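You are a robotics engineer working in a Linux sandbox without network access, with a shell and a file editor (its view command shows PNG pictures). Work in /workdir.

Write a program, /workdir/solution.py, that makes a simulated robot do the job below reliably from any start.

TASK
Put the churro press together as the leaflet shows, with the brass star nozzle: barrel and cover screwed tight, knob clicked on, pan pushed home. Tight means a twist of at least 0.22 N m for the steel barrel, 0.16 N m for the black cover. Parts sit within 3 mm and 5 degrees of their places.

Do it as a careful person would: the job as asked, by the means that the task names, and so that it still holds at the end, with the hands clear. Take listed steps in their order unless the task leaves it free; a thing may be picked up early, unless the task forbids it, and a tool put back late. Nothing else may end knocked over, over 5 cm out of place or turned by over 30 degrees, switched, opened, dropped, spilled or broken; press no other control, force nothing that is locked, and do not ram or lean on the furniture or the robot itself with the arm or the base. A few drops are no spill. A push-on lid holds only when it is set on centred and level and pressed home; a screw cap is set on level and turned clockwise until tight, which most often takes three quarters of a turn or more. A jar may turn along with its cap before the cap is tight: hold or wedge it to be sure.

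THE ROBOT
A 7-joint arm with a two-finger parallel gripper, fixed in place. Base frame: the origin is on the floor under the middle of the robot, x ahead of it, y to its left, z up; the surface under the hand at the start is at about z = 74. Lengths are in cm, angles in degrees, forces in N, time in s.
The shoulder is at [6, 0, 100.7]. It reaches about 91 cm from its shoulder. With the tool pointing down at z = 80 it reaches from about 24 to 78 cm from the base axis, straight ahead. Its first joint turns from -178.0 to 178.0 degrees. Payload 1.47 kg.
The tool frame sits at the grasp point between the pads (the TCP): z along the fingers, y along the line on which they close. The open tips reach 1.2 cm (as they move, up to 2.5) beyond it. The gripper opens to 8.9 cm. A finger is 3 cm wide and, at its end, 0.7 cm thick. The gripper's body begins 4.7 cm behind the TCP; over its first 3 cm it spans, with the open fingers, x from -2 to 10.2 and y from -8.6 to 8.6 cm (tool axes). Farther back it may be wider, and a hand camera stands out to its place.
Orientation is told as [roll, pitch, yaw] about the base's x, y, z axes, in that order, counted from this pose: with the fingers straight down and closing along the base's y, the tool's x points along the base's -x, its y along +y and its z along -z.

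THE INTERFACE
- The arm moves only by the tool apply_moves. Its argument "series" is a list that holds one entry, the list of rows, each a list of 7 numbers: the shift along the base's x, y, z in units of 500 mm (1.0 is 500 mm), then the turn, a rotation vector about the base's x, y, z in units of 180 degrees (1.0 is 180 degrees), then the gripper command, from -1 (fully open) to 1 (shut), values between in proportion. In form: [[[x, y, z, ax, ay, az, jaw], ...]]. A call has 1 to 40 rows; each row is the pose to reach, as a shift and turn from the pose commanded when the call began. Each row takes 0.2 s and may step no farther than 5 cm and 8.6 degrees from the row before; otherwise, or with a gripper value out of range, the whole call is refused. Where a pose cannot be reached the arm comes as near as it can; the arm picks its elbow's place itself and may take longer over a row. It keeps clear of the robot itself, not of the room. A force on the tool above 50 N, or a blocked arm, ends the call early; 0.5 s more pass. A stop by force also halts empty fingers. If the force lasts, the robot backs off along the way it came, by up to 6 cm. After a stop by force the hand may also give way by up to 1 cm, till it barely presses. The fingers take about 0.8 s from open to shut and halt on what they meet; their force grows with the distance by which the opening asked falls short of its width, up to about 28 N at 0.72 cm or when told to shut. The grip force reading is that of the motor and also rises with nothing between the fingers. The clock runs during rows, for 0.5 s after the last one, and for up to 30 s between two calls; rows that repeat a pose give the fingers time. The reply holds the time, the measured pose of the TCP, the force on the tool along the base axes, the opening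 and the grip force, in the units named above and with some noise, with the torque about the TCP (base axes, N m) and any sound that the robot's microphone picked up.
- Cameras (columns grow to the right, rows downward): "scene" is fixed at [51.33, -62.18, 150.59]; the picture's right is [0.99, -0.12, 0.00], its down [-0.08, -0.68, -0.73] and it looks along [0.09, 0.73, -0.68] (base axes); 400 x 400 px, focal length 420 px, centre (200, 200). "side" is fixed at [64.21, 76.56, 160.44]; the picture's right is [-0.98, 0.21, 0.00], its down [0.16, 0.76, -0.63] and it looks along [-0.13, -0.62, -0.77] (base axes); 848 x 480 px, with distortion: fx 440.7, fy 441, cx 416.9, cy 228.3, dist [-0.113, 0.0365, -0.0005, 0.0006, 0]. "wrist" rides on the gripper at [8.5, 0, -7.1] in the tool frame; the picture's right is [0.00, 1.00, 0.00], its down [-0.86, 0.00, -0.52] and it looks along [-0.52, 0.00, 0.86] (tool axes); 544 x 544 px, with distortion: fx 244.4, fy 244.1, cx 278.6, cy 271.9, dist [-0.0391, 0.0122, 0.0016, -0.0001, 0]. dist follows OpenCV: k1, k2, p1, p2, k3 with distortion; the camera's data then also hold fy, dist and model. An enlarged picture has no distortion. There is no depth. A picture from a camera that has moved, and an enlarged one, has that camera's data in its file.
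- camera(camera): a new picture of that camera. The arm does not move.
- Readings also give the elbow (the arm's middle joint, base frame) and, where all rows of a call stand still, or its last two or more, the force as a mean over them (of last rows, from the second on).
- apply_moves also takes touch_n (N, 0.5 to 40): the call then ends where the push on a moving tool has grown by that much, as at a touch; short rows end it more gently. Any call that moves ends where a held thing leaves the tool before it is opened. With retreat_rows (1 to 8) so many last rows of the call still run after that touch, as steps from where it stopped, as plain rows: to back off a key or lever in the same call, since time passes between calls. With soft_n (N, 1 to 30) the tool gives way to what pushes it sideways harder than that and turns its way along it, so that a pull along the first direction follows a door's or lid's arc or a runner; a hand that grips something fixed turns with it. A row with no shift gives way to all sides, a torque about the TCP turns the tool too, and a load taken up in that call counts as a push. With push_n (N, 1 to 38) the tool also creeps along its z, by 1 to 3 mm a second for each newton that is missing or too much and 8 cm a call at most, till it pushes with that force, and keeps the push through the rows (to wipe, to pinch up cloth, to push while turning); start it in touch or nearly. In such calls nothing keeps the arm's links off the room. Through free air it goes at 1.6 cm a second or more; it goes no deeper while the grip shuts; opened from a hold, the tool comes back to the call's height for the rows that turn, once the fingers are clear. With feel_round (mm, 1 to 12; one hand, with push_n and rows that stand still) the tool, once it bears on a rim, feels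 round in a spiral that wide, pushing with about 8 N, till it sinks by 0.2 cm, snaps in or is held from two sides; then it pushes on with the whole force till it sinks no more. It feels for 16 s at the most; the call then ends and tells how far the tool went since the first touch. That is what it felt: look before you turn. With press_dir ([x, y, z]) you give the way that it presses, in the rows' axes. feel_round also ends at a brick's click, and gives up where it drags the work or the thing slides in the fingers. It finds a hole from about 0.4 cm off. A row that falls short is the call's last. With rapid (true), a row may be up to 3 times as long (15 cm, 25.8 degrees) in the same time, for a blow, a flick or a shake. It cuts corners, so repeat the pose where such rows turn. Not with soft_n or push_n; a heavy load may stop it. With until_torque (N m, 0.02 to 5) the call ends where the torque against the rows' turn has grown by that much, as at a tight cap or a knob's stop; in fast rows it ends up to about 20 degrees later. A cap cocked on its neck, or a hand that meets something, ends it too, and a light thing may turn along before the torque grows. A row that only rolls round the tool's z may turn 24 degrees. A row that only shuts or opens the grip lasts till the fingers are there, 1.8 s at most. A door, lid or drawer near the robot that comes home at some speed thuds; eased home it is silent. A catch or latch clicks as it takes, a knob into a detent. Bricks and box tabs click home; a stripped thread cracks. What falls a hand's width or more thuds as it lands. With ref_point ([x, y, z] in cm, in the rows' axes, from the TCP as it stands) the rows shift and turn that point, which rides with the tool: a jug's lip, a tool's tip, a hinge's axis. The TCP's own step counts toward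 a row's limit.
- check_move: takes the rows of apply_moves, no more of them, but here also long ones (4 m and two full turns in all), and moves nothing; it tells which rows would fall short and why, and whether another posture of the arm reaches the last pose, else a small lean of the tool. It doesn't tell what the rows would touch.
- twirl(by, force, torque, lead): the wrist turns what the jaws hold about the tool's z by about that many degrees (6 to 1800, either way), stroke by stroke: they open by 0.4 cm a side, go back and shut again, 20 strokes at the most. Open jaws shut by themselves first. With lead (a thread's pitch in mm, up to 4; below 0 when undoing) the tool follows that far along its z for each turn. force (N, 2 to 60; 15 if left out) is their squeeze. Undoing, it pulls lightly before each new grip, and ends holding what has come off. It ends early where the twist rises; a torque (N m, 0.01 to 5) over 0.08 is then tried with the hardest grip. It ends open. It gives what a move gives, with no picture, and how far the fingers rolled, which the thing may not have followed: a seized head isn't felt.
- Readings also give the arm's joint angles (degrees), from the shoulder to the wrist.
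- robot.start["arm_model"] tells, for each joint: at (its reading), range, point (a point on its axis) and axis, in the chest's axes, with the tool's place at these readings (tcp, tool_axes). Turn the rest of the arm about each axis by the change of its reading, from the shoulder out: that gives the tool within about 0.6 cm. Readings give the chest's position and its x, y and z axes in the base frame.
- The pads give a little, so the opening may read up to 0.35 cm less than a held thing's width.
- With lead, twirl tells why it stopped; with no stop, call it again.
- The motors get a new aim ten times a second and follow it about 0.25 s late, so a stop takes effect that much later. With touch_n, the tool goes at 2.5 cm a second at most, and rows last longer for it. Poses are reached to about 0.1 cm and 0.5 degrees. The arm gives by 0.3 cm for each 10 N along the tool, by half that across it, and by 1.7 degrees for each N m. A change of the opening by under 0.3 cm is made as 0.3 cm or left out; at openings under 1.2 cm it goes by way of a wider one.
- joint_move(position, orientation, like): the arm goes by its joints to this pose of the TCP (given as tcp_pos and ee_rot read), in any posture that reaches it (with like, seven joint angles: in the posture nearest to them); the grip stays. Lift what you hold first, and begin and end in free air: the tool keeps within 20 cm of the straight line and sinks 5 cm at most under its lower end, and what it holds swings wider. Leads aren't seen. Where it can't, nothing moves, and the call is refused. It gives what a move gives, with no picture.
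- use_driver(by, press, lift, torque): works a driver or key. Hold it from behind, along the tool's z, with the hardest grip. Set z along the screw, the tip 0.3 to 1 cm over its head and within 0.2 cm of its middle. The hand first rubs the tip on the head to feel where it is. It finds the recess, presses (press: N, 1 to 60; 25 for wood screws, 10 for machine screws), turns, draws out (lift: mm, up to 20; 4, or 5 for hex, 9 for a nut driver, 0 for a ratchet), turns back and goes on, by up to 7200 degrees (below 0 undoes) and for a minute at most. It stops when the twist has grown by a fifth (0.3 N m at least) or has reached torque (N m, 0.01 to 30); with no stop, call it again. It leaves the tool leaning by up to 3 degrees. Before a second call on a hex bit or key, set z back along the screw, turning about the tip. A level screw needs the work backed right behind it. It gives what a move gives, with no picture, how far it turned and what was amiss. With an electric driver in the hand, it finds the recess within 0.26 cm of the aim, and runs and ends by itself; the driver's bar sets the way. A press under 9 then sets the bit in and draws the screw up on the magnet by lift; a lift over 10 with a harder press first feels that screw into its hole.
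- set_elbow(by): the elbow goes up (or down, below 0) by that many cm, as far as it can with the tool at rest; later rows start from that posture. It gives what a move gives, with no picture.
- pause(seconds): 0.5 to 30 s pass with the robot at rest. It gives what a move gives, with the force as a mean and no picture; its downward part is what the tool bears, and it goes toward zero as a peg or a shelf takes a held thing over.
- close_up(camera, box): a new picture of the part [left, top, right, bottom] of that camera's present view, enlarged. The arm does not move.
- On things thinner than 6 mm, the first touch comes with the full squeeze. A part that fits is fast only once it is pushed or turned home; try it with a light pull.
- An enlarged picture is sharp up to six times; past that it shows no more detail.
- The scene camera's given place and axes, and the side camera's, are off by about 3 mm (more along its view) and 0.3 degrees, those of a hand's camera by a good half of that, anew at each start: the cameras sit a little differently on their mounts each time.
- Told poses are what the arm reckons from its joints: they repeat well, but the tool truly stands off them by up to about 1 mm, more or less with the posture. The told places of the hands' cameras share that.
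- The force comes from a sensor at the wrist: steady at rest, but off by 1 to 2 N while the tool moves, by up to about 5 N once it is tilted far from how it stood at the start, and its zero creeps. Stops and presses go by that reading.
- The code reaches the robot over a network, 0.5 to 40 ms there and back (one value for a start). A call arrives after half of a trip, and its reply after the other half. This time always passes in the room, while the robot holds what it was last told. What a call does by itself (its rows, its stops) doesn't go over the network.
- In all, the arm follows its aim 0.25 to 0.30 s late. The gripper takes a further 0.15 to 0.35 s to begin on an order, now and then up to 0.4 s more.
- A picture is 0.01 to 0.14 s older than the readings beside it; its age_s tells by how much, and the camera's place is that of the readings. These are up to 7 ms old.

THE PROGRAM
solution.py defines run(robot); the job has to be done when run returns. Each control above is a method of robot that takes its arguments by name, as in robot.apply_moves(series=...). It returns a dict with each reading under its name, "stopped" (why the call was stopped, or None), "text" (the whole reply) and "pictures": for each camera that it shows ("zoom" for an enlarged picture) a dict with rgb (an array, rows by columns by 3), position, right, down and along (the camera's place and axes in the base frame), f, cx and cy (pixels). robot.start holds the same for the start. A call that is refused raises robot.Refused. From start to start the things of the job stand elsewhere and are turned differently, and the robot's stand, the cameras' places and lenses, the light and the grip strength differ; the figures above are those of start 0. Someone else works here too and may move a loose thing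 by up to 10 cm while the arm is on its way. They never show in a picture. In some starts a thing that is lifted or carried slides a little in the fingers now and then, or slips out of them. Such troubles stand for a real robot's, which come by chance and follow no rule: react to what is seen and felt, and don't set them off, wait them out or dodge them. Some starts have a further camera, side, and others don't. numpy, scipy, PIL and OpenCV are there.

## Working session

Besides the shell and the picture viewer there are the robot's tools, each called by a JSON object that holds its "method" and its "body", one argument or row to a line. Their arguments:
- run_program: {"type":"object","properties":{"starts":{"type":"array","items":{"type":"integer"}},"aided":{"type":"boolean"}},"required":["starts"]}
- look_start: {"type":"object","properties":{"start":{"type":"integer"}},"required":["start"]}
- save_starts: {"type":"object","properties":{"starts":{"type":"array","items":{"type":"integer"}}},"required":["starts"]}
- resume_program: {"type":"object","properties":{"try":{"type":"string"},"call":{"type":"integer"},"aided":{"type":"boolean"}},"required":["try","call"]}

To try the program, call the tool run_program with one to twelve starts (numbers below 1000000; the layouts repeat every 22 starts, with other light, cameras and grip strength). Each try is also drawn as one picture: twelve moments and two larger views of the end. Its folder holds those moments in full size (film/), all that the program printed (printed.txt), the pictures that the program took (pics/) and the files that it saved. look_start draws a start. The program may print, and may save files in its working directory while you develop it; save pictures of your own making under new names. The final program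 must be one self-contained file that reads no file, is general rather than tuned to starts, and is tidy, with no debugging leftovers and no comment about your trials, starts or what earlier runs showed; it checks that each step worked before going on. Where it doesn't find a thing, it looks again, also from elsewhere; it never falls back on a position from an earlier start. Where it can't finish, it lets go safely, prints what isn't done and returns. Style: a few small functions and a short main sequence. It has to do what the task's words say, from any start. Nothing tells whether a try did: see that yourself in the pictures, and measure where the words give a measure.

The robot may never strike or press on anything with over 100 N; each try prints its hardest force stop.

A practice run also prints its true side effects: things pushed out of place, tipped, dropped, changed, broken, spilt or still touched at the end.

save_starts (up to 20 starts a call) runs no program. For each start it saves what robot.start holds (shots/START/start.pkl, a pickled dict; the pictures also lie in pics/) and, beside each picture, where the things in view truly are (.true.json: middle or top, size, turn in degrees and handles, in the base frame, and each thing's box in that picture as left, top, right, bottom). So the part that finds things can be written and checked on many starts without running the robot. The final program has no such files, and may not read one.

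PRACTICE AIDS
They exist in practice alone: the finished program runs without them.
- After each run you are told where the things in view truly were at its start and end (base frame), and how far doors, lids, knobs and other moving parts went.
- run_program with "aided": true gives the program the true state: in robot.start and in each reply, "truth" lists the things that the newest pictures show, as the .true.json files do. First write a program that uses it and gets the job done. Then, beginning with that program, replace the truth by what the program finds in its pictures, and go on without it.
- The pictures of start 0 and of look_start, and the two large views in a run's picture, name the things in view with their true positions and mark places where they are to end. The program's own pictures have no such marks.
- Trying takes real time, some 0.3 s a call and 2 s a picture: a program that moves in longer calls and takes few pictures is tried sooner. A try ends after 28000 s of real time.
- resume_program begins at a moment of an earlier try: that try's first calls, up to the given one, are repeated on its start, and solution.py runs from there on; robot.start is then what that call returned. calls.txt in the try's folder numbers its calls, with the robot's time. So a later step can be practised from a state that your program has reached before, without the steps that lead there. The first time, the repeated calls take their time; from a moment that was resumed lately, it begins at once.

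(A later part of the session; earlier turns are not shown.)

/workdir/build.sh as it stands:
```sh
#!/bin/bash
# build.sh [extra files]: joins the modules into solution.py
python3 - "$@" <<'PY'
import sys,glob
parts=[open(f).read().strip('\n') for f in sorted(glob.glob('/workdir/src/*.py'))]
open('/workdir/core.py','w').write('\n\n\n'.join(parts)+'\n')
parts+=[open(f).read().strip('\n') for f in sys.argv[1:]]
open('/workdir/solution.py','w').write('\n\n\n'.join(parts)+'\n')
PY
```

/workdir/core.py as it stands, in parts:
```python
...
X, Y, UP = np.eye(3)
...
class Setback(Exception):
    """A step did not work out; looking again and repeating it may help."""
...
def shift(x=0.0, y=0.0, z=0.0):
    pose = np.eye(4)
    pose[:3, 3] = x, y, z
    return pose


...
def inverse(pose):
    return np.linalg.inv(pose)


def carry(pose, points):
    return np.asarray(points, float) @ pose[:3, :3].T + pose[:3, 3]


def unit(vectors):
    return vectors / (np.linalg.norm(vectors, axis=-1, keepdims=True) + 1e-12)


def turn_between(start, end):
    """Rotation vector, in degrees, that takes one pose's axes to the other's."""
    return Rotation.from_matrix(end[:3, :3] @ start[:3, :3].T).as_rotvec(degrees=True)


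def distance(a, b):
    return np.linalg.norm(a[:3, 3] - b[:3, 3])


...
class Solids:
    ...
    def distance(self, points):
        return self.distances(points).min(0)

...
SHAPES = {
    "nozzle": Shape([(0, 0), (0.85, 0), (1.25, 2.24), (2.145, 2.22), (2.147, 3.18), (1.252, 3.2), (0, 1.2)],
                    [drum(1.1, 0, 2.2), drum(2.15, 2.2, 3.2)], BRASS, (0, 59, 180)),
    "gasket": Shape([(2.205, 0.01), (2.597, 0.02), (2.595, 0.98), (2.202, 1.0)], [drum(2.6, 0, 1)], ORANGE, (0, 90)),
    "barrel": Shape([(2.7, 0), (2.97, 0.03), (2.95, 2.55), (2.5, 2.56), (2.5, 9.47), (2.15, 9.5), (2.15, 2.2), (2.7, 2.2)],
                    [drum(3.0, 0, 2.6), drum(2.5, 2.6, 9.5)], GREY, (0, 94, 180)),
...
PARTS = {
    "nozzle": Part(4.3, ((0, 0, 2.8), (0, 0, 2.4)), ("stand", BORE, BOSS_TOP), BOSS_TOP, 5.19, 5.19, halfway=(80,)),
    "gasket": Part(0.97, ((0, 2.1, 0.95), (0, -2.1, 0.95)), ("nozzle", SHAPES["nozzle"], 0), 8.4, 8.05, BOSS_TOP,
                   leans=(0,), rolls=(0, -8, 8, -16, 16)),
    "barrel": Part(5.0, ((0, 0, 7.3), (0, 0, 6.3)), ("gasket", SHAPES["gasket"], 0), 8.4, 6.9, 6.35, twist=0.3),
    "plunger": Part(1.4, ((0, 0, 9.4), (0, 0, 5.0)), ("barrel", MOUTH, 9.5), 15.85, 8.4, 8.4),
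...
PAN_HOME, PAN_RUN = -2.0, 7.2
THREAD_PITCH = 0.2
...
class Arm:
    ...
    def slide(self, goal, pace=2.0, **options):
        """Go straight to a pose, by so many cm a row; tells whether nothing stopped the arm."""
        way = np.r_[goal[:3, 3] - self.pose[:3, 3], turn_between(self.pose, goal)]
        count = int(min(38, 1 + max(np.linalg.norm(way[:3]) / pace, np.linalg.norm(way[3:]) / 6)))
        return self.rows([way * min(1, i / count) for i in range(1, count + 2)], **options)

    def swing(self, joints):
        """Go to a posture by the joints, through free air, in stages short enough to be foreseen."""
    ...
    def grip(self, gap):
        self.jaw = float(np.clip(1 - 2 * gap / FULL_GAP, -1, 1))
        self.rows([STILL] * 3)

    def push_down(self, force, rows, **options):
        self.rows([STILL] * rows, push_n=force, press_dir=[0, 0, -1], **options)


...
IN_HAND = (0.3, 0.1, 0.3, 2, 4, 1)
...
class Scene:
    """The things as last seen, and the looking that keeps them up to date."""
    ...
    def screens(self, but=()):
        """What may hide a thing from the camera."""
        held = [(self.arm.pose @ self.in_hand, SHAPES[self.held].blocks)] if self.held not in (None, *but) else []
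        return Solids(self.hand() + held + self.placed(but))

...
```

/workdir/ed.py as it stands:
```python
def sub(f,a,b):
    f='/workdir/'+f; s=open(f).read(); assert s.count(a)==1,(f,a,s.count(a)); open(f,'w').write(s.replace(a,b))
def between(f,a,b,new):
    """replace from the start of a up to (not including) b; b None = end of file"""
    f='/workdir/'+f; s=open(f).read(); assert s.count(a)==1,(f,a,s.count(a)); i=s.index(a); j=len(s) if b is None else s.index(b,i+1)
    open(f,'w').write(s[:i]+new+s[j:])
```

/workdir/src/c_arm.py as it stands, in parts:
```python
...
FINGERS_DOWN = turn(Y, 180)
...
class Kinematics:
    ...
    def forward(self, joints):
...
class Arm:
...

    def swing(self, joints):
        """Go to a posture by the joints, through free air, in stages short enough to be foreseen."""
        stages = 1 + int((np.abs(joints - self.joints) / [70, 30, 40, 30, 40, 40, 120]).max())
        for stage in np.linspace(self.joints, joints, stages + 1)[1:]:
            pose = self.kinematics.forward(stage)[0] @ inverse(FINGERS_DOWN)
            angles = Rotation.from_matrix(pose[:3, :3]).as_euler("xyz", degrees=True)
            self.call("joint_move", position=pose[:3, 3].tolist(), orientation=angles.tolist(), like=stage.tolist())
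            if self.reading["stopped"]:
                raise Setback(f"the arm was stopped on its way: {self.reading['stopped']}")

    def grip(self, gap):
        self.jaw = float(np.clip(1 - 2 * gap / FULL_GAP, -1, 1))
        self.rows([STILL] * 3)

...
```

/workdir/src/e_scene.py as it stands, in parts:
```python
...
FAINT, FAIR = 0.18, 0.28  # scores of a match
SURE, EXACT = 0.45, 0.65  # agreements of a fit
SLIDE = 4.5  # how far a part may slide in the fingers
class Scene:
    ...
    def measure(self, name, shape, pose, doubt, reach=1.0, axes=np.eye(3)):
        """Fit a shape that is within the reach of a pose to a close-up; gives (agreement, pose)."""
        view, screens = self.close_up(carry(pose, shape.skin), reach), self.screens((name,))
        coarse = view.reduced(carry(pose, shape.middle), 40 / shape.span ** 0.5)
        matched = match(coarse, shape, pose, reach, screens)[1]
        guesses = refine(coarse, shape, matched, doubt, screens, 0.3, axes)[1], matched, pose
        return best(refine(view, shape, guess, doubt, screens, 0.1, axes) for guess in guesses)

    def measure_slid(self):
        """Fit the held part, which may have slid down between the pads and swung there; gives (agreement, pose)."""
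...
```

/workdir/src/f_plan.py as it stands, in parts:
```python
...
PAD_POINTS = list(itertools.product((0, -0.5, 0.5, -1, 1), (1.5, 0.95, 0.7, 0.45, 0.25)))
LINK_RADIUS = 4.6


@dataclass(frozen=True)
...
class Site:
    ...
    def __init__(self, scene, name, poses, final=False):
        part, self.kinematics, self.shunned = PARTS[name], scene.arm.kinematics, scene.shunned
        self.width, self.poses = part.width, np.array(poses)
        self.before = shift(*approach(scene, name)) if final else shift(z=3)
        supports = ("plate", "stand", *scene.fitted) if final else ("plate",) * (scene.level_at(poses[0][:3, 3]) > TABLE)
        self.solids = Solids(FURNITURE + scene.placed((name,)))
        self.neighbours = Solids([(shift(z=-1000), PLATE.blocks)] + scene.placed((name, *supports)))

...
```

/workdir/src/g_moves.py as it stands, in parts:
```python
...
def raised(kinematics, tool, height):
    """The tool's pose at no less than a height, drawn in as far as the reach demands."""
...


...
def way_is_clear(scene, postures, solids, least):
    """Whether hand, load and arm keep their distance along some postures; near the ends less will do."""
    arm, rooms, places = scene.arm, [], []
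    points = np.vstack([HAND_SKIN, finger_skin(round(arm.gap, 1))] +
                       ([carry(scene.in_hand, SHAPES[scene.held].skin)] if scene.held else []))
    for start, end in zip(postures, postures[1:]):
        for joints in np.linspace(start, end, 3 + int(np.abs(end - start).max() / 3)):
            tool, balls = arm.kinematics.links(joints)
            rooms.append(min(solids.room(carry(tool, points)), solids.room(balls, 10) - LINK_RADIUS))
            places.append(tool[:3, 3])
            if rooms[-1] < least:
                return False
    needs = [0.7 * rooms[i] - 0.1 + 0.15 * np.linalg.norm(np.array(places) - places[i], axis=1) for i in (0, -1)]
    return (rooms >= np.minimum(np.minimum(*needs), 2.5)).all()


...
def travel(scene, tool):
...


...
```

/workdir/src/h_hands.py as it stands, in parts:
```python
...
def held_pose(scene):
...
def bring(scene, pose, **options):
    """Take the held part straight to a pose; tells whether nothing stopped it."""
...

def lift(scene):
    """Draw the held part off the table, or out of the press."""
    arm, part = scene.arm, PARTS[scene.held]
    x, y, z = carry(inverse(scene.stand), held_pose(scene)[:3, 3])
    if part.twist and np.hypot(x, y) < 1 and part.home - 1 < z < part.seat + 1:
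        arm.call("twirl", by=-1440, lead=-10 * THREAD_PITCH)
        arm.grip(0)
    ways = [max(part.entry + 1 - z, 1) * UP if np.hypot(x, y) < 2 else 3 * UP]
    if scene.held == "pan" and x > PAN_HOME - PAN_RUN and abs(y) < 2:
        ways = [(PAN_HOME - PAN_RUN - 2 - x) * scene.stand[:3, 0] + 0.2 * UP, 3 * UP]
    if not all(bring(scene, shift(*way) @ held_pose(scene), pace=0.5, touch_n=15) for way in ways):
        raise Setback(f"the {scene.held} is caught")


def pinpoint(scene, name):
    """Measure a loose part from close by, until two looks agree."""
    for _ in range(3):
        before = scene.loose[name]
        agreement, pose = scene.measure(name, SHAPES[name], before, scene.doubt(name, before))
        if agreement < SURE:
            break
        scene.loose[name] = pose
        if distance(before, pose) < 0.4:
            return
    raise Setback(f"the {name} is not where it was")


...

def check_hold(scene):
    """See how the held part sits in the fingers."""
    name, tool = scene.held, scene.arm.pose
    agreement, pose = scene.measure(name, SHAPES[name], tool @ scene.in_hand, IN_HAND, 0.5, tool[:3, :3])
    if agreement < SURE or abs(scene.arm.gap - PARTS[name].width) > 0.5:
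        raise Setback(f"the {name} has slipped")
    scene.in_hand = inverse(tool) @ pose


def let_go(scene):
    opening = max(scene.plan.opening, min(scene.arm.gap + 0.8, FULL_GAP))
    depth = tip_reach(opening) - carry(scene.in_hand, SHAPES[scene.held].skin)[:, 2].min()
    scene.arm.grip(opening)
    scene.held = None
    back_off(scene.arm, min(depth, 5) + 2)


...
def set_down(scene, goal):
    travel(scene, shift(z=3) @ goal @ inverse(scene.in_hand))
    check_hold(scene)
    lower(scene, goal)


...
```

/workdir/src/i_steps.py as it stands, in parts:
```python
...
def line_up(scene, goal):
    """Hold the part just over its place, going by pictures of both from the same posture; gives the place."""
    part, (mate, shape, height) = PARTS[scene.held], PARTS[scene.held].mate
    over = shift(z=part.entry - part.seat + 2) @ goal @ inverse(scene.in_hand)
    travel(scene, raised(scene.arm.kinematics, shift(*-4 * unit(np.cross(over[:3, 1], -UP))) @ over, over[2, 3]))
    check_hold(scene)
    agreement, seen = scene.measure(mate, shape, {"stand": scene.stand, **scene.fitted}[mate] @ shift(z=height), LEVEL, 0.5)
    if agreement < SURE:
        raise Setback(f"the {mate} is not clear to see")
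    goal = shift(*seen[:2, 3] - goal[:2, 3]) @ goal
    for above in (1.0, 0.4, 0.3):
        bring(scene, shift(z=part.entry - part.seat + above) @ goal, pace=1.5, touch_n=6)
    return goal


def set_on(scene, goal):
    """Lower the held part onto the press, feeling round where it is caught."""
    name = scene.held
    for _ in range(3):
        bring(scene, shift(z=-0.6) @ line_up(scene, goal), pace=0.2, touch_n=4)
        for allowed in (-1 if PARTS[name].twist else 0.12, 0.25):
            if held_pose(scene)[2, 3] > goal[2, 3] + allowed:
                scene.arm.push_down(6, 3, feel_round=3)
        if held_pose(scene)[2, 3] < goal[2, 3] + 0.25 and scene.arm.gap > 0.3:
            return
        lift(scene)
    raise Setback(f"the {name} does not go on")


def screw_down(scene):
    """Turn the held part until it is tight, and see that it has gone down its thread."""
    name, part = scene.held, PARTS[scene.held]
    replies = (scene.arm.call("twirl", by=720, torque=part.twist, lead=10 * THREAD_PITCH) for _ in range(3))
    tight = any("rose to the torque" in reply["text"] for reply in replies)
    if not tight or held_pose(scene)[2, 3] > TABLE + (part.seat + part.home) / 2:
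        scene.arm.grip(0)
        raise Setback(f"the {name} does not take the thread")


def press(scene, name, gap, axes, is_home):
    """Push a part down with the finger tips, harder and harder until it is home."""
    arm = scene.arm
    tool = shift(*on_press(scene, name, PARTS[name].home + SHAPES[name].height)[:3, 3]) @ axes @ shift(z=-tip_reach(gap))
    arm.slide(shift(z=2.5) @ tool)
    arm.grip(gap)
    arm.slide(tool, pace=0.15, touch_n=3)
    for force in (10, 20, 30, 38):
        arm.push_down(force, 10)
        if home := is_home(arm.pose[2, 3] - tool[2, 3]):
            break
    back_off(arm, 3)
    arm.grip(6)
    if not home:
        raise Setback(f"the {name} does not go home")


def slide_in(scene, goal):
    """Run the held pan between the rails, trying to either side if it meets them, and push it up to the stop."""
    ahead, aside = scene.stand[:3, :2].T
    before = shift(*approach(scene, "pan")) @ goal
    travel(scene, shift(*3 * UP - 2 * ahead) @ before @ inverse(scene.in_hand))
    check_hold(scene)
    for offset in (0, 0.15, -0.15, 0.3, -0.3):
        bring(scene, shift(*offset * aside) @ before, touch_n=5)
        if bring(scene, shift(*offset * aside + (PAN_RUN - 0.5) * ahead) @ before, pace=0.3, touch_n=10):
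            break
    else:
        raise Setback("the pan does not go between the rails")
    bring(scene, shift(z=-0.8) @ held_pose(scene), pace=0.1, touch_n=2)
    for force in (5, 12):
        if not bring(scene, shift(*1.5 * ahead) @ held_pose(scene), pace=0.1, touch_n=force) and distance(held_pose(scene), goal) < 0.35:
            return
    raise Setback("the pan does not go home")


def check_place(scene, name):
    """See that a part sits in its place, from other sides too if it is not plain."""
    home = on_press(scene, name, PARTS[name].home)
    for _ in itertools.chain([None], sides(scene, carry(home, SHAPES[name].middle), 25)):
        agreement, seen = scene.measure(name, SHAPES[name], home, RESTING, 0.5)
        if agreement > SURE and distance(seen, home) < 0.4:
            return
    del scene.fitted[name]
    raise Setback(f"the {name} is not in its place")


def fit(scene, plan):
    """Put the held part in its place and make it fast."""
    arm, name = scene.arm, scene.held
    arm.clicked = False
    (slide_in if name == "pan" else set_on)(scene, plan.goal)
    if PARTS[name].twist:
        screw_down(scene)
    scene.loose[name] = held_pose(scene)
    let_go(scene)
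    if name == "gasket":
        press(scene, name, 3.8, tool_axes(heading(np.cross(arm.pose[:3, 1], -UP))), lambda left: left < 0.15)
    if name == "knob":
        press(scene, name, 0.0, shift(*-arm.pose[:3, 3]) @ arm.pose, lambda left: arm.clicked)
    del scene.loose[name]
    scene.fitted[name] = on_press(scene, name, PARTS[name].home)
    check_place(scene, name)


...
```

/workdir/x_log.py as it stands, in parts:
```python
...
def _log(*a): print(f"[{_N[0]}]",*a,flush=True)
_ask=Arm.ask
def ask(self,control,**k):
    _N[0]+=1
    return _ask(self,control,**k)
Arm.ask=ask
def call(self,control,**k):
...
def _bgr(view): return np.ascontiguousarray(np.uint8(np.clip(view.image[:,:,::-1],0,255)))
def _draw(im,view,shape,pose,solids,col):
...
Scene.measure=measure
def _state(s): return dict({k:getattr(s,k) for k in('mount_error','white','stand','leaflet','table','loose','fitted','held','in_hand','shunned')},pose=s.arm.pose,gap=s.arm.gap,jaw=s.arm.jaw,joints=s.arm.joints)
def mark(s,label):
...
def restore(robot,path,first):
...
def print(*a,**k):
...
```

```bash
cd /workdir && python3 - <<'E'
from ed import *
sub('src/e_scene.py','SURE, EXACT = 0.45, 0.65','SURE, EXACT = 0.5, 0.75')
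between('src/h_hands.py','def lift(scene):','def pinpoint','''def unscrew(arm):
    """Undo the held part until it is off its thread."""
    for _ in range(3):
        if "come off" in arm.call("twirl", by=-1440, lead=-10 * THREAD_PITCH)["text"]:
            return
    arm.grip(0)


def lift(scene):
    """Draw the held part off the table, or out of the press."""
    part = PARTS[scene.held]
    x, y, z = carry(inverse(scene.stand), held_pose(scene)[:3, 3])
    if part.twist and np.hypot(x, y) < 1 and part.home - 1 < z < part.seat + 0.1:
        unscrew(scene.arm)
    ways = [max(part.entry + 1 - z, 1) * UP if np.hypot(x, y) < 2 else 3 * UP]
    if scene.held == "pan" and x > PAN_HOME - PAN_RUN and abs(y) < 2:
        ways = [(PAN_HOME - PAN_RUN - 2 - x) * scene.stand[:3, 0] + 0.2 * UP, 3 * UP]
    if not all(bring(scene, shift(*way) @ held_pose(scene), pace=0.5, touch_n=15) for way in ways):
        raise Setback(f"the {scene.held} is caught")


''')
between('src/h_hands.py','def check_hold','def let_go','''def see_hold(scene):
    """See how the held part sits in the fingers; tells whether that is plain."""
    name, tool = scene.held, scene.arm.pose
    agreement, pose = scene.measure(name, SHAPES[name], held_pose(scene), IN_HAND, 0.5, tool[:3, :3])
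    if agreement < EXACT and (slid := scene.measure_slid())[0] > agreement + 0.05:
        agreement, pose = slid
    if agreement > SURE:
        scene.in_hand = inverse(tool) @ pose
    return agreement > SURE


def check_hold(scene):
    """Make sure of the held part, and make up for it if it has slid."""
    meant = held_pose(scene)
    if abs(scene.arm.gap - PARTS[scene.held].width) > 0.5 or not see_hold(scene):
        raise Setback(f"the {scene.held} has slipped")
    if distance(meant, held_pose(scene)) > 0.5:
        bring(scene, meant, touch_n=6)


''')
sub('src/h_hands.py','''    travel(scene, shift(z=3) @ goal @ inverse(scene.in_hand))
    check_hold''','''    travel(scene, shift(z=HOVER) @ goal @ inverse(scene.in_hand))
    check_hold''')
sub('src/h_hands.py','''    lift(scene)
    spot, before''','''    see_hold(scene)
    lift(scene)
    spot, before''')
sub('src/f_plan.py','if final else shift(z=3)','if final else shift(z=HOVER)')
sub('src/f_plan.py','LINK_RADIUS = 4.6\n','LINK_RADIUS = 4.6\nHOVER = 4.0  # over the table, before a part is set down\n')
sub('src/g_moves.py','np.minimum(np.minimum(*needs), 2.5)','np.minimum(np.minimum(*needs), 3.5 if scene.held else 2.5)')
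sub('src/i_steps.py','''    travel(scene, raised(scene.arm.kinematics, shift(*-4 * unit(np.cross(over[:3, 1], -UP))) @ over, over[2, 3]))
''','''    back = SHAPES[scene.held].radius + 3.3 if SHAPES[scene.held].height > SLIDE else 4
    travel(scene, raised(scene.arm.kinematics, shift(*-back * unit(np.cross(over[:3, 1], -UP))) @ over, over[2, 3]))
''')
between('src/i_steps.py','def set_on','def press','''def set_on(scene, goal):
    """Lower the held part onto the press, feeling round where it is caught."""
    name = scene.held
    for _ in range(3):
        bring(scene, shift(z=-0.6) @ line_up(scene, goal), pace=0.2, touch_n=4)
        for allowed in (-1 if PARTS[name].twist else 0.12, 0.25):
            if held_pose(scene)[2, 3] > goal[2, 3] + allowed:
                scene.arm.push_down(6, 3, feel_round=3)
        if held_pose(scene)[2, 3] > goal[2, 3] + 0.25:
            see_hold(scene)
        if held_pose(scene)[2, 3] < goal[2, 3] + 0.25 and scene.arm.gap > 0.3:
            return
        lift(scene)
    raise Setback(f"the {name} does not go on")


def grip_anew(scene):
    """Let the held part stand on the press, and take it as planned if it has slid."""
    arm, plan = scene.arm, scene.plan
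    tool = shift(*held_pose(scene)[:2, 3] - plan.goal[:2, 3]) @ plan.goal @ plan.hold
    if distance(tool, arm.pose) > 0.45 or np.linalg.norm(turn_between(tool, arm.pose)) > 3:
        arm.grip(plan.opening)
        arm.slide(tool, pace=0.5, touch_n=5)
        arm.grip(0)
        scene.in_hand = inverse(arm.pose) @ tool @ inverse(plan.hold)


def screw_down(scene):
    """Turn the held part until it is tight; one that is tight too soon sits cocked."""
    rolled = 0
    for _ in range(3):
        reply = scene.arm.call("twirl", by=720, torque=PARTS[scene.held].twist, lead=10 * THREAD_PITCH)
        rolled += reply["fingers rolled"]
        if "rose to the torque" in reply["text"]:
            if rolled > 540:
                return
            break
    scene.arm.grip(0)
    raise Setback(f"the {scene.held} does not take the thread")


''')
sub('src/i_steps.py','''    if PARTS[name].twist:
        screw_down''','''    if PARTS[name].twist:
        grip_anew(scene)
        screw_down''')
sub('src/i_steps.py','''        if not bring(scene, shift(*1.5 * ahead) @ held_pose(scene), pace=0.1, touch_n=force) and distance(held_pose(scene), goal) < 0.35:
            return''','''        stopped = not bring(scene, shift(*1.5 * ahead) @ held_pose(scene), pace=0.1, touch_n=force)
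        if stopped and (goal - held_pose(scene))[:3, 3] @ ahead < 0.35:
            return''')
sub('src/i_steps.py','distance(seen, home) < 0.4','distance(seen, home) < 0.3')
E
./build.sh x_log.py; sed -n 95,112p runs/032_start3/calls.txt | cut -c1-250; ls runs/032_start3/s*.pkl
```

```text
95 168.9 s apply_moves
96 171.2 s apply_moves
97 172.2 s apply_moves
98 173.9 s apply_moves
99 176.2 s apply_moves
100 177.4 s joint_move
101 178.6 s joint_move
102 179.8 s joint_move
103 180.9 s joint_move
104 181.9 s joint_move
105 184.4 s joint_move
106 186.4 s pause
107 189.4 s apply_moves
108 190.7 s joint_move
109 191.9 s joint_move
110 194.9 s apply_moves
111 197.0 s apply_moves
112 198.5 s apply_moves
runs/032_start3/s016.pkl
runs/032_start3/s028.pkl
runs/032_start3/s040.pkl
runs/032_start3/s059.pkl
runs/032_start3/s079.pkl
runs/032_start3/s115.pkl
runs/032_start3/s144.pkl
runs/032_start3/s169.pkl
runs/032_start3/s180.pkl
runs/032_start3/s195.pkl
runs/032_start3/s208.pkl
runs/032_start3/s221.pkl
runs/032_start3/s249.pkl
runs/032_start3/s260.pkl
runs/032_start3/s277.pkl
runs/032_start3/s291.pkl
runs/032_start3/s299.pkl
runs/032_start3/s320.pkl
runs/032_start3/s324.pkl
runs/032_start3/s340.pkl
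runs/032_start3/s352.pkl
runs/032_start3/s365.pkl
runs/032_start3/s387.pkl
runs/032_start3/s400.pkl
runs/032_start3/s404.pkl
runs/032_start3/s424.pkl
runs/032_start3/s447.pkl
runs/032_start3/s459.pkl
```

```bash
cd /workdir && python3 - <<'E'
from ed import *
sub('src/h_hands.py','z < part.seat + 0.1:','z < part.seat + 0.25:')
E
cat > x_ref.py <<'E'
def run(robot):
    s=restore(robot,'/workdir/runs/032_start3/s079.pkl',3); arm=s.arm; arm.jaw=1.0
    j0=arm.joints; print('now',j0)
    goal=np.array([72,6,-12,143,59,-28,-8.])
    for frac in (1,0.5,0.25):
        try:
            arm.swing(j0+frac*(goal-j0)); print(frac,'ok',arm.joints); break
        except Setback as e: print(frac,e)
    for k in range(3):
        try:
            arm.swing(goal); print('rest ok',arm.joints); break
        except Setback as e:
            print('rest',e)
            try: arm.swing((arm.joints+goal)/2); print('half ok',arm.joints)
            except Setback as e: print('half',e)
E
./build.sh x_log.py x_ref.py
```

```text
(no output)
```

{"method": "resume_program", "body": {
  "try": "032_start3",
  "call": 105
}}

```text
start 3: the program ran to its end; ended at 190 s after 4 calls; force stops 0; side effects: ch barrel is still touched; picture: runs/033_start3/film.png
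truly, at the start (base frame, cm): brass star nozzle middle [46.9, 23.0, 75.6], turned -72.0 degrees; orange gasket middle [65.1, 50.2, 74.5], turned 46.0 degrees; white plunger middle [69.3, 24.2, 80.5], turned -170.0 degrees; wooden palm disc middle [44.2, -6.0, 74.7], turned 124.0 degrees; steel drip pan middle [68.3, -6.5, 74.9], turned 16.0 degrees; steel barrel middle [65.4, 36.4, 76.8], turned -91.0 degrees; black cover middle [79.4, 1.5, 74.8], turned 79.0 degrees; red knob middle [59.3, -23.2, 75.1], turned 157.0 degrees
truly, at the end (base frame, cm): brass star nozzle middle [66.0, 9.9, 80.8], turned -80.0 degrees; orange gasket middle [66.0, 9.9, 81.9], turned -61.0 degrees; white plunger middle [69.3, 24.2, 80.5], turned -170.0 degrees; wooden palm disc middle [44.2, -6.0, 74.7], turned 124.0 degrees; steel drip pan middle [68.3, -6.5, 74.9], turned 16.0 degrees; steel barrel middle [45.0, 36.6, 90.6], turned -144.0 degrees; black cover middle [79.4, 1.5, 74.8], turned 79.0 degrees; red knob middle [59.3, -23.2, 75.1], turned 157.0 degrees; plain steel nozzle middle [58.0, 28.2, 76.0], turned -90.0 degrees; nozzle block middle [58.0, 32.0, 75.3], turned -90.0 degrees
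[1] now [ 57.6   6.1  -8.9 134.2  18.6  -4.1  40.4]
[3] 1 ok [ 71.3   5.9 -11.3 143.   59.1 -28.2  -7.8]
[4] rest ok [ 71.4   6.  -11.3 143.   59.1 -28.2  -7.7]
```

```bash
cd /workdir && python3 - <<'E'
from ed import *
between('src/c_arm.py','    def swing(self, joints):','    def grip(','''    def swing(self, joints, least=1):
        """Go to a posture by the joints, through free air, in stages short enough to be foreseen."""
        stages = least + int((np.abs(joints - self.joints) / [70, 30, 40, 30, 40, 40, 120]).max())
        for stage in np.linspace(self.joints, joints, stages + 1)[1:]:
            pose = self.kinematics.forward(stage)[0] @ inverse(FINGERS_DOWN)
            angles = Rotation.from_matrix(pose[:3, :3]).as_euler("xyz", degrees=True)
            try:
                self.call("joint_move", position=pose[:3, 3].tolist(), orientation=angles.tolist(), like=stage.tolist())
            except Setback:
                if least > 1:
                    raise
                self.swing(stage, 3)
            if self.reading["stopped"]:
                raise Setback(f"the arm was stopped on its way: {self.reading['stopped']}")

''')
sub('x_log.py','''    return _ask(self,control,**k)
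''','''    try: return _ask(self,control,**k)
    except Setback as e:
        _log('REFUSED',control,k,self.joints,e); raise
''')
sub('x_log.py','''def _state(s):''','''_slid=Scene.measure_slid
def measure_slid(self):
    a,p=_slid(self); shape=SHAPES[self.held]; tool=self.arm.pose; was=tool@self.in_hand; m=shape.middle
    _log('  SLID?',self.held,f"{a:.2f}",'d',tool[:3,:3].T@(carry(p,m)-carry(was,m)),'turn',tool[:3,:3].T@turn_between(was,p))
    im=_bgr(self.view); _draw(im,self.view,shape,p,self.screens((self.held,)),(0,255,0)); cv2.imwrite(f"m{_N[0]:03d}_slid.jpg",im)
    return a,p
Scene.measure_slid=measure_slid
def _state(s):''')
E
./build.sh x_log.py; python3 -c "import solution"
```

```text
(no output)
```

{"method": "run_program", "body": {
  "starts": [12,13,14,15,16,17,18,19,20,21]
}}

```text
start 12: the program ran to its end; ended at 651 s after 317 calls; force stops 0; side effects: none; picture: runs/034_start12/film.png
truly, at the start (base frame, cm): brass star nozzle middle [81.3, 26.4, 75.6], turned 179.0 degrees; orange gasket middle [46.6, 6.3, 74.5], turned -65.0 degrees; white plunger middle [71.2, 19.9, 80.5], turned 155.0 degrees; wooden palm disc middle [44.4, -7.3, 74.7], turned 4.0 degrees; steel drip pan middle [70.7, -30.0, 74.9], turned -179.0 degrees; steel barrel middle [51.1, 35.6, 76.8], turned 97.0 degrees; black cover middle [71.6, -17.2, 74.8], turned 143.0 degrees; red knob middle [57.1, -21.1, 75.1], turned 10.0 degrees; plain steel nozzle middle [58.0, 18.2, 76.0], turned -90.0 degrees; nozzle block middle [58.0, 22.0, 75.3], turned -90.0 degrees
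truly, at the end (base frame, cm): brass star nozzle middle [65.9, 0.0, 80.8], turned 148.0 degrees; orange gasket middle [66.0, -0.1, 81.9], turned -69.0 degrees; white plunger middle [66.0, 0.0, 88.9], turned 145.0 degrees; wooden palm disc middle [66.0, -0.1, 93.6], turned 19.0 degrees; steel drip pan middle [64.0, -0.1, 75.5], turned -90.0 degrees; steel barrel middle [66.0, 0.0, 85.1], turned 173.0 degrees; black cover middle [66.0, 0.0, 89.6], turned 169.0 degrees; red knob middle [66.0, 0.0, 95.5], turned 27.0 degrees; plain steel nozzle middle [58.0, 18.2, 76.0], turned -90.0 degrees; nozzle block middle [58.0, 22.0, 75.3], turned -90.0 degrees
[317] The churro press is put together.

start 13: the program ran to its end; ended at 649 s after 294 calls; force stops 0; side effects: none; picture: runs/034_start13/film.png
truly, at the start (base frame, cm): brass star nozzle middle [42.9, 9.8, 75.6], turned -113.0 degrees; orange gasket middle [57.9, -2.4, 74.5], turned 171.0 degrees; white plunger middle [80.8, 11.1, 80.5], turned -83.0 degrees; wooden palm disc middle [61.1, -30.5, 74.7], turned 72.0 degrees; steel drip pan middle [68.8, -6.8, 74.9], turned 16.0 degrees; steel barrel middle [61.1, 49.7, 76.8], turned -169.0 degrees; black cover middle [59.9, -15.7, 74.8], turned 89.0 degrees; red knob middle [60.4, -9.7, 75.1], turned 30.0 degrees; plain steel nozzle middle [58.0, 28.2, 76.0], turned -90.0 degrees; nozzle block middle [58.0, 32.0, 75.3], turned -90.0 degrees
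truly, at the end (base frame, cm): brass star nozzle middle [66.0, 10.0, 80.8], turned -112.0 degrees; orange gasket middle [66.0, 10.0, 81.9], turned 166.0 degrees; white plunger middle [66.0, 10.0, 88.9], turned -83.0 degrees; wooden palm disc middle [66.0, 10.0, 93.6], turned 116.0 degrees; steel drip pan middle [64.0, 10.0, 75.5], turned -90.0 degrees; steel barrel middle [66.0, 10.0, 85.1], turned -65.0 degrees; black cover middle [66.0, 10.0, 89.6], turned 172.0 degrees; red knob middle [66.0, 10.0, 95.5], turned 53.0 degrees; plain steel nozzle middle [58.0, 28.2, 76.0], turned -90.0 degrees; nozzle block middle [58.0, 32.0, 75.3], turned -90.0 degrees
[253] Setback: no clear way for the arm.
[294] The churro press is put together.

start 14: the program ran to its end; ended at 1049 s after 537 calls; force stops 0; side effects: none; picture: runs/034_start14/film.png
truly, at the start (base frame, cm): brass star nozzle middle [83.7, 32.0, 75.6], turned -26.0 degrees; orange gasket middle [78.8, 7.0, 74.5], turned -43.0 degrees; white plunger middle [63.0, -5.9, 80.5], turned 143.0 degrees; wooden palm disc middle [75.4, -5.0, 74.7], turned 34.0 degrees; steel drip pan middle [70.4, -19.4, 74.9], turned 60.0 degrees; steel barrel middle [38.3, 15.6, 76.8], turned 19.0 degrees; black cover middle [55.3, -23.1, 74.8], turned -94.0 degrees; red knob middle [49.1, 1.7, 75.1], turned 9.0 degrees; plain steel nozzle middle [58.0, 28.2, 76.0], turned -90.0 degrees; nozzle block middle [58.0, 32.0, 75.3], turned -90.0 degrees
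truly, at the end (base frame, cm): brass star nozzle middle [65.9, 10.0, 80.8], turned -22.0 degrees; orange gasket middle [66.0, 10.0, 81.9], turned 13.0 degrees; white plunger middle [66.0, 10.0, 88.9], turned 166.0 degrees; wooden palm disc middle [66.0, 10.0, 93.6], turned 49.0 degrees; steel drip pan middle [52.1, -14.2, 74.9], turned 68.0 degrees; steel barrel middle [66.0, 10.0, 85.1], turned -178.0 degrees; black cover middle [66.0, 10.0, 89.6], turned -49.0 degrees; red knob middle [66.0, 10.0, 95.5], turned 15.0 degrees; plain steel nozzle middle [58.0, 28.2, 76.0], turned -90.0 degrees; nozzle block middle [58.0, 32.0, 75.3], turned -90.0 degrees
[59] Setback: the nozzle has slipped out.
[102] Setback: the gasket is not where it was.
[185] Setback: the arm was stopped on its way: the held thing left the tool; the commanded pose is now the measured one.
[365] Setback: no clear way for the arm.
[382] Setback: the pan is not where it was.
[397] Setback: no clear way for the arm.
[402] Setback: the pan has slipped out.
[425] Setback: the pan has slipped out.
[448] Setback: no clear way for the arm.
[476] Setback: the pan has slipped.
[501] Setback: no clear way for the arm.
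[524] Setback: no clear way for the arm.
[537] Not done: pan.

start 15: the program ran to its end; ended at 683 s after 326 calls; force stops 0; side effects: none; picture: runs/034_start15/film.png
truly, at the start (base frame, cm): brass star nozzle middle [67.2, 34.0, 75.6], turned 180.0 degrees; orange gasket middle [45.2, 10.0, 74.5], turned -122.0 degrees; white plunger middle [46.3, -20.7, 80.5], turned -60.0 degrees; wooden palm disc middle [61.9, -20.2, 74.7], turned 79.0 degrees; steel drip pan middle [75.4, -17.6, 74.9], turned -62.0 degrees; steel barrel middle [76.0, 43.3, 76.8], turned 4.0 degrees; black cover middle [47.6, 0.5, 74.8], turned -73.0 degrees; red knob middle [52.6, -19.2, 75.1], turned -70.0 degrees; plain steel nozzle middle [58.0, 28.2, 76.0], turned -90.0 degrees; nozzle block middle [58.0, 32.0, 75.3], turned -90.0 degrees
truly, at the end (base frame, cm): brass star nozzle middle [66.0, 10.0, 80.8], turned 174.0 degrees; orange gasket middle [66.0, 10.0, 81.9], turned -120.0 degrees; white plunger middle [66.0, 10.0, 88.9], turned -15.0 degrees; wooden palm disc middle [66.1, 10.0, 93.6], turned 108.0 degrees; steel drip pan middle [64.0, 9.9, 75.5], turned 90.0 degrees; steel barrel middle [66.0, 10.0, 85.1], turned -176.0 degrees; black cover middle [66.0, 10.0, 89.6], turned -55.0 degrees; red knob middle [66.0, 10.0, 95.5], turned -36.0 degrees; plain steel nozzle middle [58.0, 28.2, 76.0], turned -90.0 degrees; nozzle block middle [58.0, 32.0, 75.3], turned -90.0 degrees
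[118] Setback: the arm was stopped on its way: the held thing left the tool; the commanded pose is now the measured one.
[282] Setback: no clear way for the arm.
[326] The churro press is put together.

start 16: the program ran to its end; ended at 581 s after 577 calls; force stops 0; side effects: none; picture: runs/034_start16/film.png
truly, at the start (base frame, cm): brass star nozzle middle [56.1, 44.9, 75.6], turned -13.0 degrees; orange gasket middle [72.9, 24.6, 74.5], turned -45.0 degrees; white plunger middle [66.7, -4.7, 80.5], turned 97.0 degrees; wooden palm disc middle [79.3, -2.5, 74.7], turned 91.0 degrees; steel drip pan middle [74.6, -18.8, 74.9], turned -68.0 degrees; steel barrel middle [69.0, 35.0, 76.8], turned 168.0 degrees; black cover middle [52.2, 0.1, 74.8], turned -173.0 degrees; red knob middle [76.2, 6.5, 75.1], turned -143.0 degrees; plain steel nozzle middle [58.0, 28.2, 76.0], turned -90.0 degrees; nozzle block middle [58.0, 32.0, 75.3], turned -90.0 degrees
truly, at the end (base frame, cm): brass star nozzle middle [65.9, 10.0, 80.8], turned -43.0 degrees; orange gasket middle [65.3, 11.2, 82.3], turned -88.0 degrees; white plunger middle [66.7, -4.7, 80.5], turned 97.0 degrees; wooden palm disc middle [79.3, -2.5, 74.7], turned 91.0 degrees; steel drip pan middle [74.6, -18.8, 74.9], turned -68.0 degrees; steel barrel middle [69.0, 35.0, 76.8], turned 168.0 degrees; black cover middle [52.2, 0.1, 74.8], turned -173.0 degrees; red knob middle [76.2, 6.5, 75.1], turned -143.0 degrees; plain steel nozzle middle [58.0, 28.2, 76.0], turned -90.0 degrees; nozzle block middle [58.0, 32.0, 75.3], turned -90.0 degrees
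[85] Setback: the gasket does not go home.
[141] Setback: the gasket is nowhere to be seen.
[215] Setback: the gasket is nowhere to be seen.
[274] Setback: the gasket is nowhere to be seen.
[316] Setback: the gasket is nowhere to be seen.
[357] Setback: the gasket is nowhere to be seen.
[413] Setback: the gasket is nowhere to be seen.
[499] Setback: the gasket is nowhere to be seen.
[573] Setback: the gasket is nowhere to be seen.
[577] Not done: gasket, barrel, plunger, cover, disc, knob, pan.

start 17: the program ran to its end; ended at 623 s after 283 calls; force stops 0; side effects: none; picture: runs/034_start17/film.png
truly, at the start (base frame, cm): brass star nozzle middle [69.8, 27.0, 75.6], turned -98.0 degrees; orange gasket middle [64.7, -11.8, 74.5], turned 163.0 degrees; white plunger middle [78.8, 15.6, 80.5], turned 121.0 degrees; wooden palm disc middle [51.6, -7.2, 74.7], turned -78.0 degrees; steel drip pan middle [66.4, -35.9, 74.9], turned 160.0 degrees; steel barrel middle [65.3, 42.0, 76.8], turned -177.0 degrees; black cover middle [76.2, -12.3, 74.8], turned 89.0 degrees; red knob middle [76.2, 9.2, 75.1], turned -175.0 degrees; plain steel nozzle middle [58.0, 23.2, 76.0], turned -90.0 degrees; nozzle block middle [58.0, 27.0, 75.3], turned -90.0 degrees
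truly, at the end (base frame, cm): brass star nozzle middle [66.0, 4.9, 80.8], turned -115.0 degrees; orange gasket middle [66.1, 4.9, 81.9], turned 179.0 degrees; white plunger middle [66.0, 4.9, 88.9], turned 105.0 degrees; wooden palm disc middle [66.0, 4.9, 93.6], turned -107.0 degrees; steel drip pan middle [66.4, -35.9, 74.9], turned 160.0 degrees; steel barrel middle [66.0, 5.0, 85.1], turned 172.0 degrees; black cover middle [66.0, 5.0, 89.6], turned 108.0 degrees; red knob middle [76.2, 9.2, 75.1], turned -175.0 degrees; plain steel nozzle middle [58.0, 23.2, 76.0], turned -90.0 degrees; nozzle block middle [58.0, 27.0, 75.3], turned -90.0 degrees
[236] Setback: no clear way for the arm.
[241] Setback: no clear way for the arm.
[246] Setback: no clear way for the arm.
[251] Setback: no clear way for the arm.
[256] Setback: no clear way for the arm.
[261] Setback: no clear way for the arm.
[266] Setback: no clear way for the arm.
[271] Setback: no clear way for the arm.
[276] Setback: no clear way for the arm.
[283] Not done: knob, pan.

start 18: the program ran to its end; ended at 1064 s after 932 calls; force stops 0; side effects: none; picture: runs/034_start18/film.png
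truly, at the start (base frame, cm): brass star nozzle middle [55.2, 47.2, 75.6], turned 29.0 degrees; orange gasket middle [48.5, 26.0, 74.5], turned 117.0 degrees; white plunger middle [65.5, -3.2, 80.5], turned -177.0 degrees; wooden palm disc middle [60.7, -13.9, 74.7], turned 80.0 degrees; steel drip pan middle [68.6, -25.1, 74.9], turned 13.0 degrees; steel barrel middle [67.3, 25.5, 76.8], turned -70.0 degrees; black cover middle [75.1, -3.2, 74.8], turned 4.0 degrees; red knob middle [60.1, -21.3, 75.1], turned 106.0 degrees; plain steel nozzle middle [58.0, 28.2, 76.0], turned -90.0 degrees
truly, at the end (base frame, cm): brass star nozzle middle [66.0, 9.9, 80.8], turned 0.0 degrees; orange gasket middle [66.0, 9.9, 81.9], turned 118.0 degrees; white plunger middle [47.3, 12.7, 75.6], turned -67.0 degrees; wooden palm disc middle [60.7, -13.9, 74.7], turned 80.0 degrees; steel drip pan middle [68.6, -25.1, 74.9], turned 13.0 degrees; steel barrel middle [66.0, 10.0, 85.1], turned 85.0 degrees; black cover middle [75.1, -3.2, 74.8], turned 4.0 degrees; red knob middle [60.1, -21.3, 75.1], turned 106.0 degrees; plain steel nozzle middle [58.0, 28.2, 76.0], turned -90.0 degrees; nozzle block middle [58.0, 32.0, 75.3], turned -90.0 degrees
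[57] Setback: the arm was stopped on its way: the held thing left the tool; the commanded pose is now the measured one.
[79] Setback: the arm was stopped on its way: the held thing left the tool; the commanded pose is now the measured one.
[161] Setback: the arm was stopped on its way: the held thing left the tool; the commanded pose is now the measured one.
[235] Setback: the arm was stopped on its way: the held thing left the tool; the commanded pose is now the measured one.
[315] Setback: the plunger is nowhere to be seen.
[396] Setback: the plunger is nowhere to be seen.
[485] Setback: the plunger is nowhere to be seen.
[572] Setback: the plunger is nowhere to be seen.
[660] Setback: the plunger is nowhere to be seen.
[758] Setback: the plunger is nowhere to be seen.
[850] Setback: the plunger is nowhere to be seen.
[929] Setback: the plunger is nowhere to be seen.
[932] Not done: plunger, cover, disc, knob, pan.

start 19: the program ran to its end; ended at 699 s after 349 calls; force stops 0; side effects: none; picture: runs/034_start19/film.png
truly, at the start (base frame, cm): brass star nozzle middle [56.9, 9.9, 76.2], turned -11.0 degrees; orange gasket middle [78.6, 7.6, 74.5], turned 69.0 degrees; white plunger middle [60.8, -18.0, 80.5], turned -100.0 degrees; wooden palm disc middle [63.5, -8.8, 74.7], turned 154.0 degrees; steel drip pan middle [72.6, -20.8, 74.9], turned -157.0 degrees; steel barrel middle [69.5, 22.0, 76.8], turned -93.0 degrees; black cover middle [44.6, -19.6, 74.8], turned 129.0 degrees; red knob middle [63.1, -24.0, 75.1], turned -122.0 degrees
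truly, at the end (base frame, cm): brass star nozzle middle [65.9, 5.0, 80.8], turned -25.0 degrees; orange gasket middle [66.0, 5.0, 81.9], turned 33.0 degrees; white plunger middle [66.0, 5.0, 88.9], turned -81.0 degrees; wooden palm disc middle [66.0, 5.0, 93.6], turned -176.0 degrees; steel drip pan middle [64.0, 5.1, 75.5], turned -90.0 degrees; steel barrel middle [66.0, 5.0, 85.1], turned -91.0 degrees; black cover middle [66.0, 5.0, 89.6], turned 166.0 degrees; red knob middle [66.0, 5.0, 95.5], turned -108.0 degrees; plain steel nozzle middle [58.0, 23.2, 76.0], turned -90.0 degrees; nozzle block middle [58.0, 27.0, 75.3], turned -90.0 degrees
[349] The churro press is put together.

start 20: the program ran to its end; ended at 1074 s after 867 calls; force stops 0; side effects: none; picture: runs/034_start20/film.png
truly, at the start (base frame, cm): brass star nozzle middle [65.1, 9.1, 76.2], turned -67.0 degrees; orange gasket middle [83.8, 9.9, 74.5], turned -9.0 degrees; white plunger middle [50.3, 2.6, 80.5], turned -107.0 degrees; wooden palm disc middle [54.6, -12.5, 74.7], turned 133.0 degrees; steel drip pan middle [59.8, -32.2, 74.9], turned -105.0 degrees; steel barrel middle [47.4, 21.7, 76.8], turned -131.0 degrees; black cover middle [76.7, -6.4, 74.8], turned 141.0 degrees; red knob middle [79.1, -17.9, 75.1], turned 127.0 degrees
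truly, at the end (base frame, cm): brass star nozzle middle [70.9, 9.9, 80.8], turned -52.0 degrees; orange gasket middle [71.0, 9.9, 81.9], turned -143.0 degrees; white plunger middle [44.0, 30.1, 75.3], turned -168.0 degrees; wooden palm disc middle [54.6, -12.5, 74.7], turned 133.0 degrees; steel drip pan middle [59.8, -32.2, 74.9], turned -105.0 degrees; steel barrel middle [71.0, 10.0, 85.1], turned 165.0 degrees; black cover middle [76.7, -6.4, 74.8], turned 141.0 degrees; red knob middle [79.1, -17.9, 75.1], turned 127.0 degrees; plain steel nozzle middle [63.0, 28.2, 76.0], turned -90.0 degrees; nozzle block middle [63.0, 32.0, 75.3], turned -90.0 degrees
[79] Setback: the fingers missed the gasket.
[150] Setback: the barrel is not where it was.
[195] Setback: the arm was stopped on its way: the held thing left the tool; the commanded pose is now the measured one.
[326] Setback: the plunger is nowhere to be seen.
[366] Setback: the plunger is not where it was.
[398] Setback: the plunger is not where it was.
[547] Setback: the plunger is nowhere to be seen.
[583] Setback: the barrel is not clear to see.
[617] Setback: the barrel is not clear to see.
[755] Setback: the plunger is nowhere to be seen.
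[864] Setback: the plunger is nowhere to be seen.
[867] Not done: plunger, cover, disc, knob, pan.

start 21: the program ran to its end; ended at 761 s after 382 calls; force stops 0; side effects: none; picture: runs/034_start21/film.png
truly, at the start (base frame, cm): brass star nozzle middle [64.5, 37.9, 75.6], turned -21.0 degrees; orange gasket middle [57.6, -16.8, 74.5], turned 142.0 degrees; white plunger middle [70.7, -25.2, 80.5], turned -157.0 degrees; wooden palm disc middle [77.6, -3.6, 74.7], turned -6.0 degrees; steel drip pan middle [76.0, -13.6, 74.9], turned -1.0 degrees; steel barrel middle [67.1, 27.0, 76.8], turned 110.0 degrees; black cover middle [48.6, -21.6, 74.8], turned -105.0 degrees; red knob middle [63.6, -39.7, 75.1], turned 142.0 degrees
truly, at the end (base frame, cm): brass star nozzle middle [65.9, 0.0, 80.8], turned -24.0 degrees; orange gasket middle [66.0, 0.0, 81.9], turned 162.0 degrees; white plunger middle [66.0, 0.0, 88.9], turned -141.0 degrees; wooden palm disc middle [66.0, 0.0, 93.6], turned 18.0 degrees; steel drip pan middle [64.0, 0.2, 75.9], turned 89.0 degrees; steel barrel middle [66.0, 0.0, 85.1], turned 174.0 degrees; black cover middle [66.0, 0.0, 89.6], turned -66.0 degrees; red knob middle [66.0, 0.0, 95.5], turned -165.0 degrees; plain steel nozzle middle [58.0, 18.2, 76.0], turned -90.0 degrees; nozzle block middle [58.0, 22.0, 75.3], turned -90.0 degrees
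[27] Setback: the nozzle is not where it was.
[245] Setback: no clear way for the arm.
[382] The churro press is put together.
```

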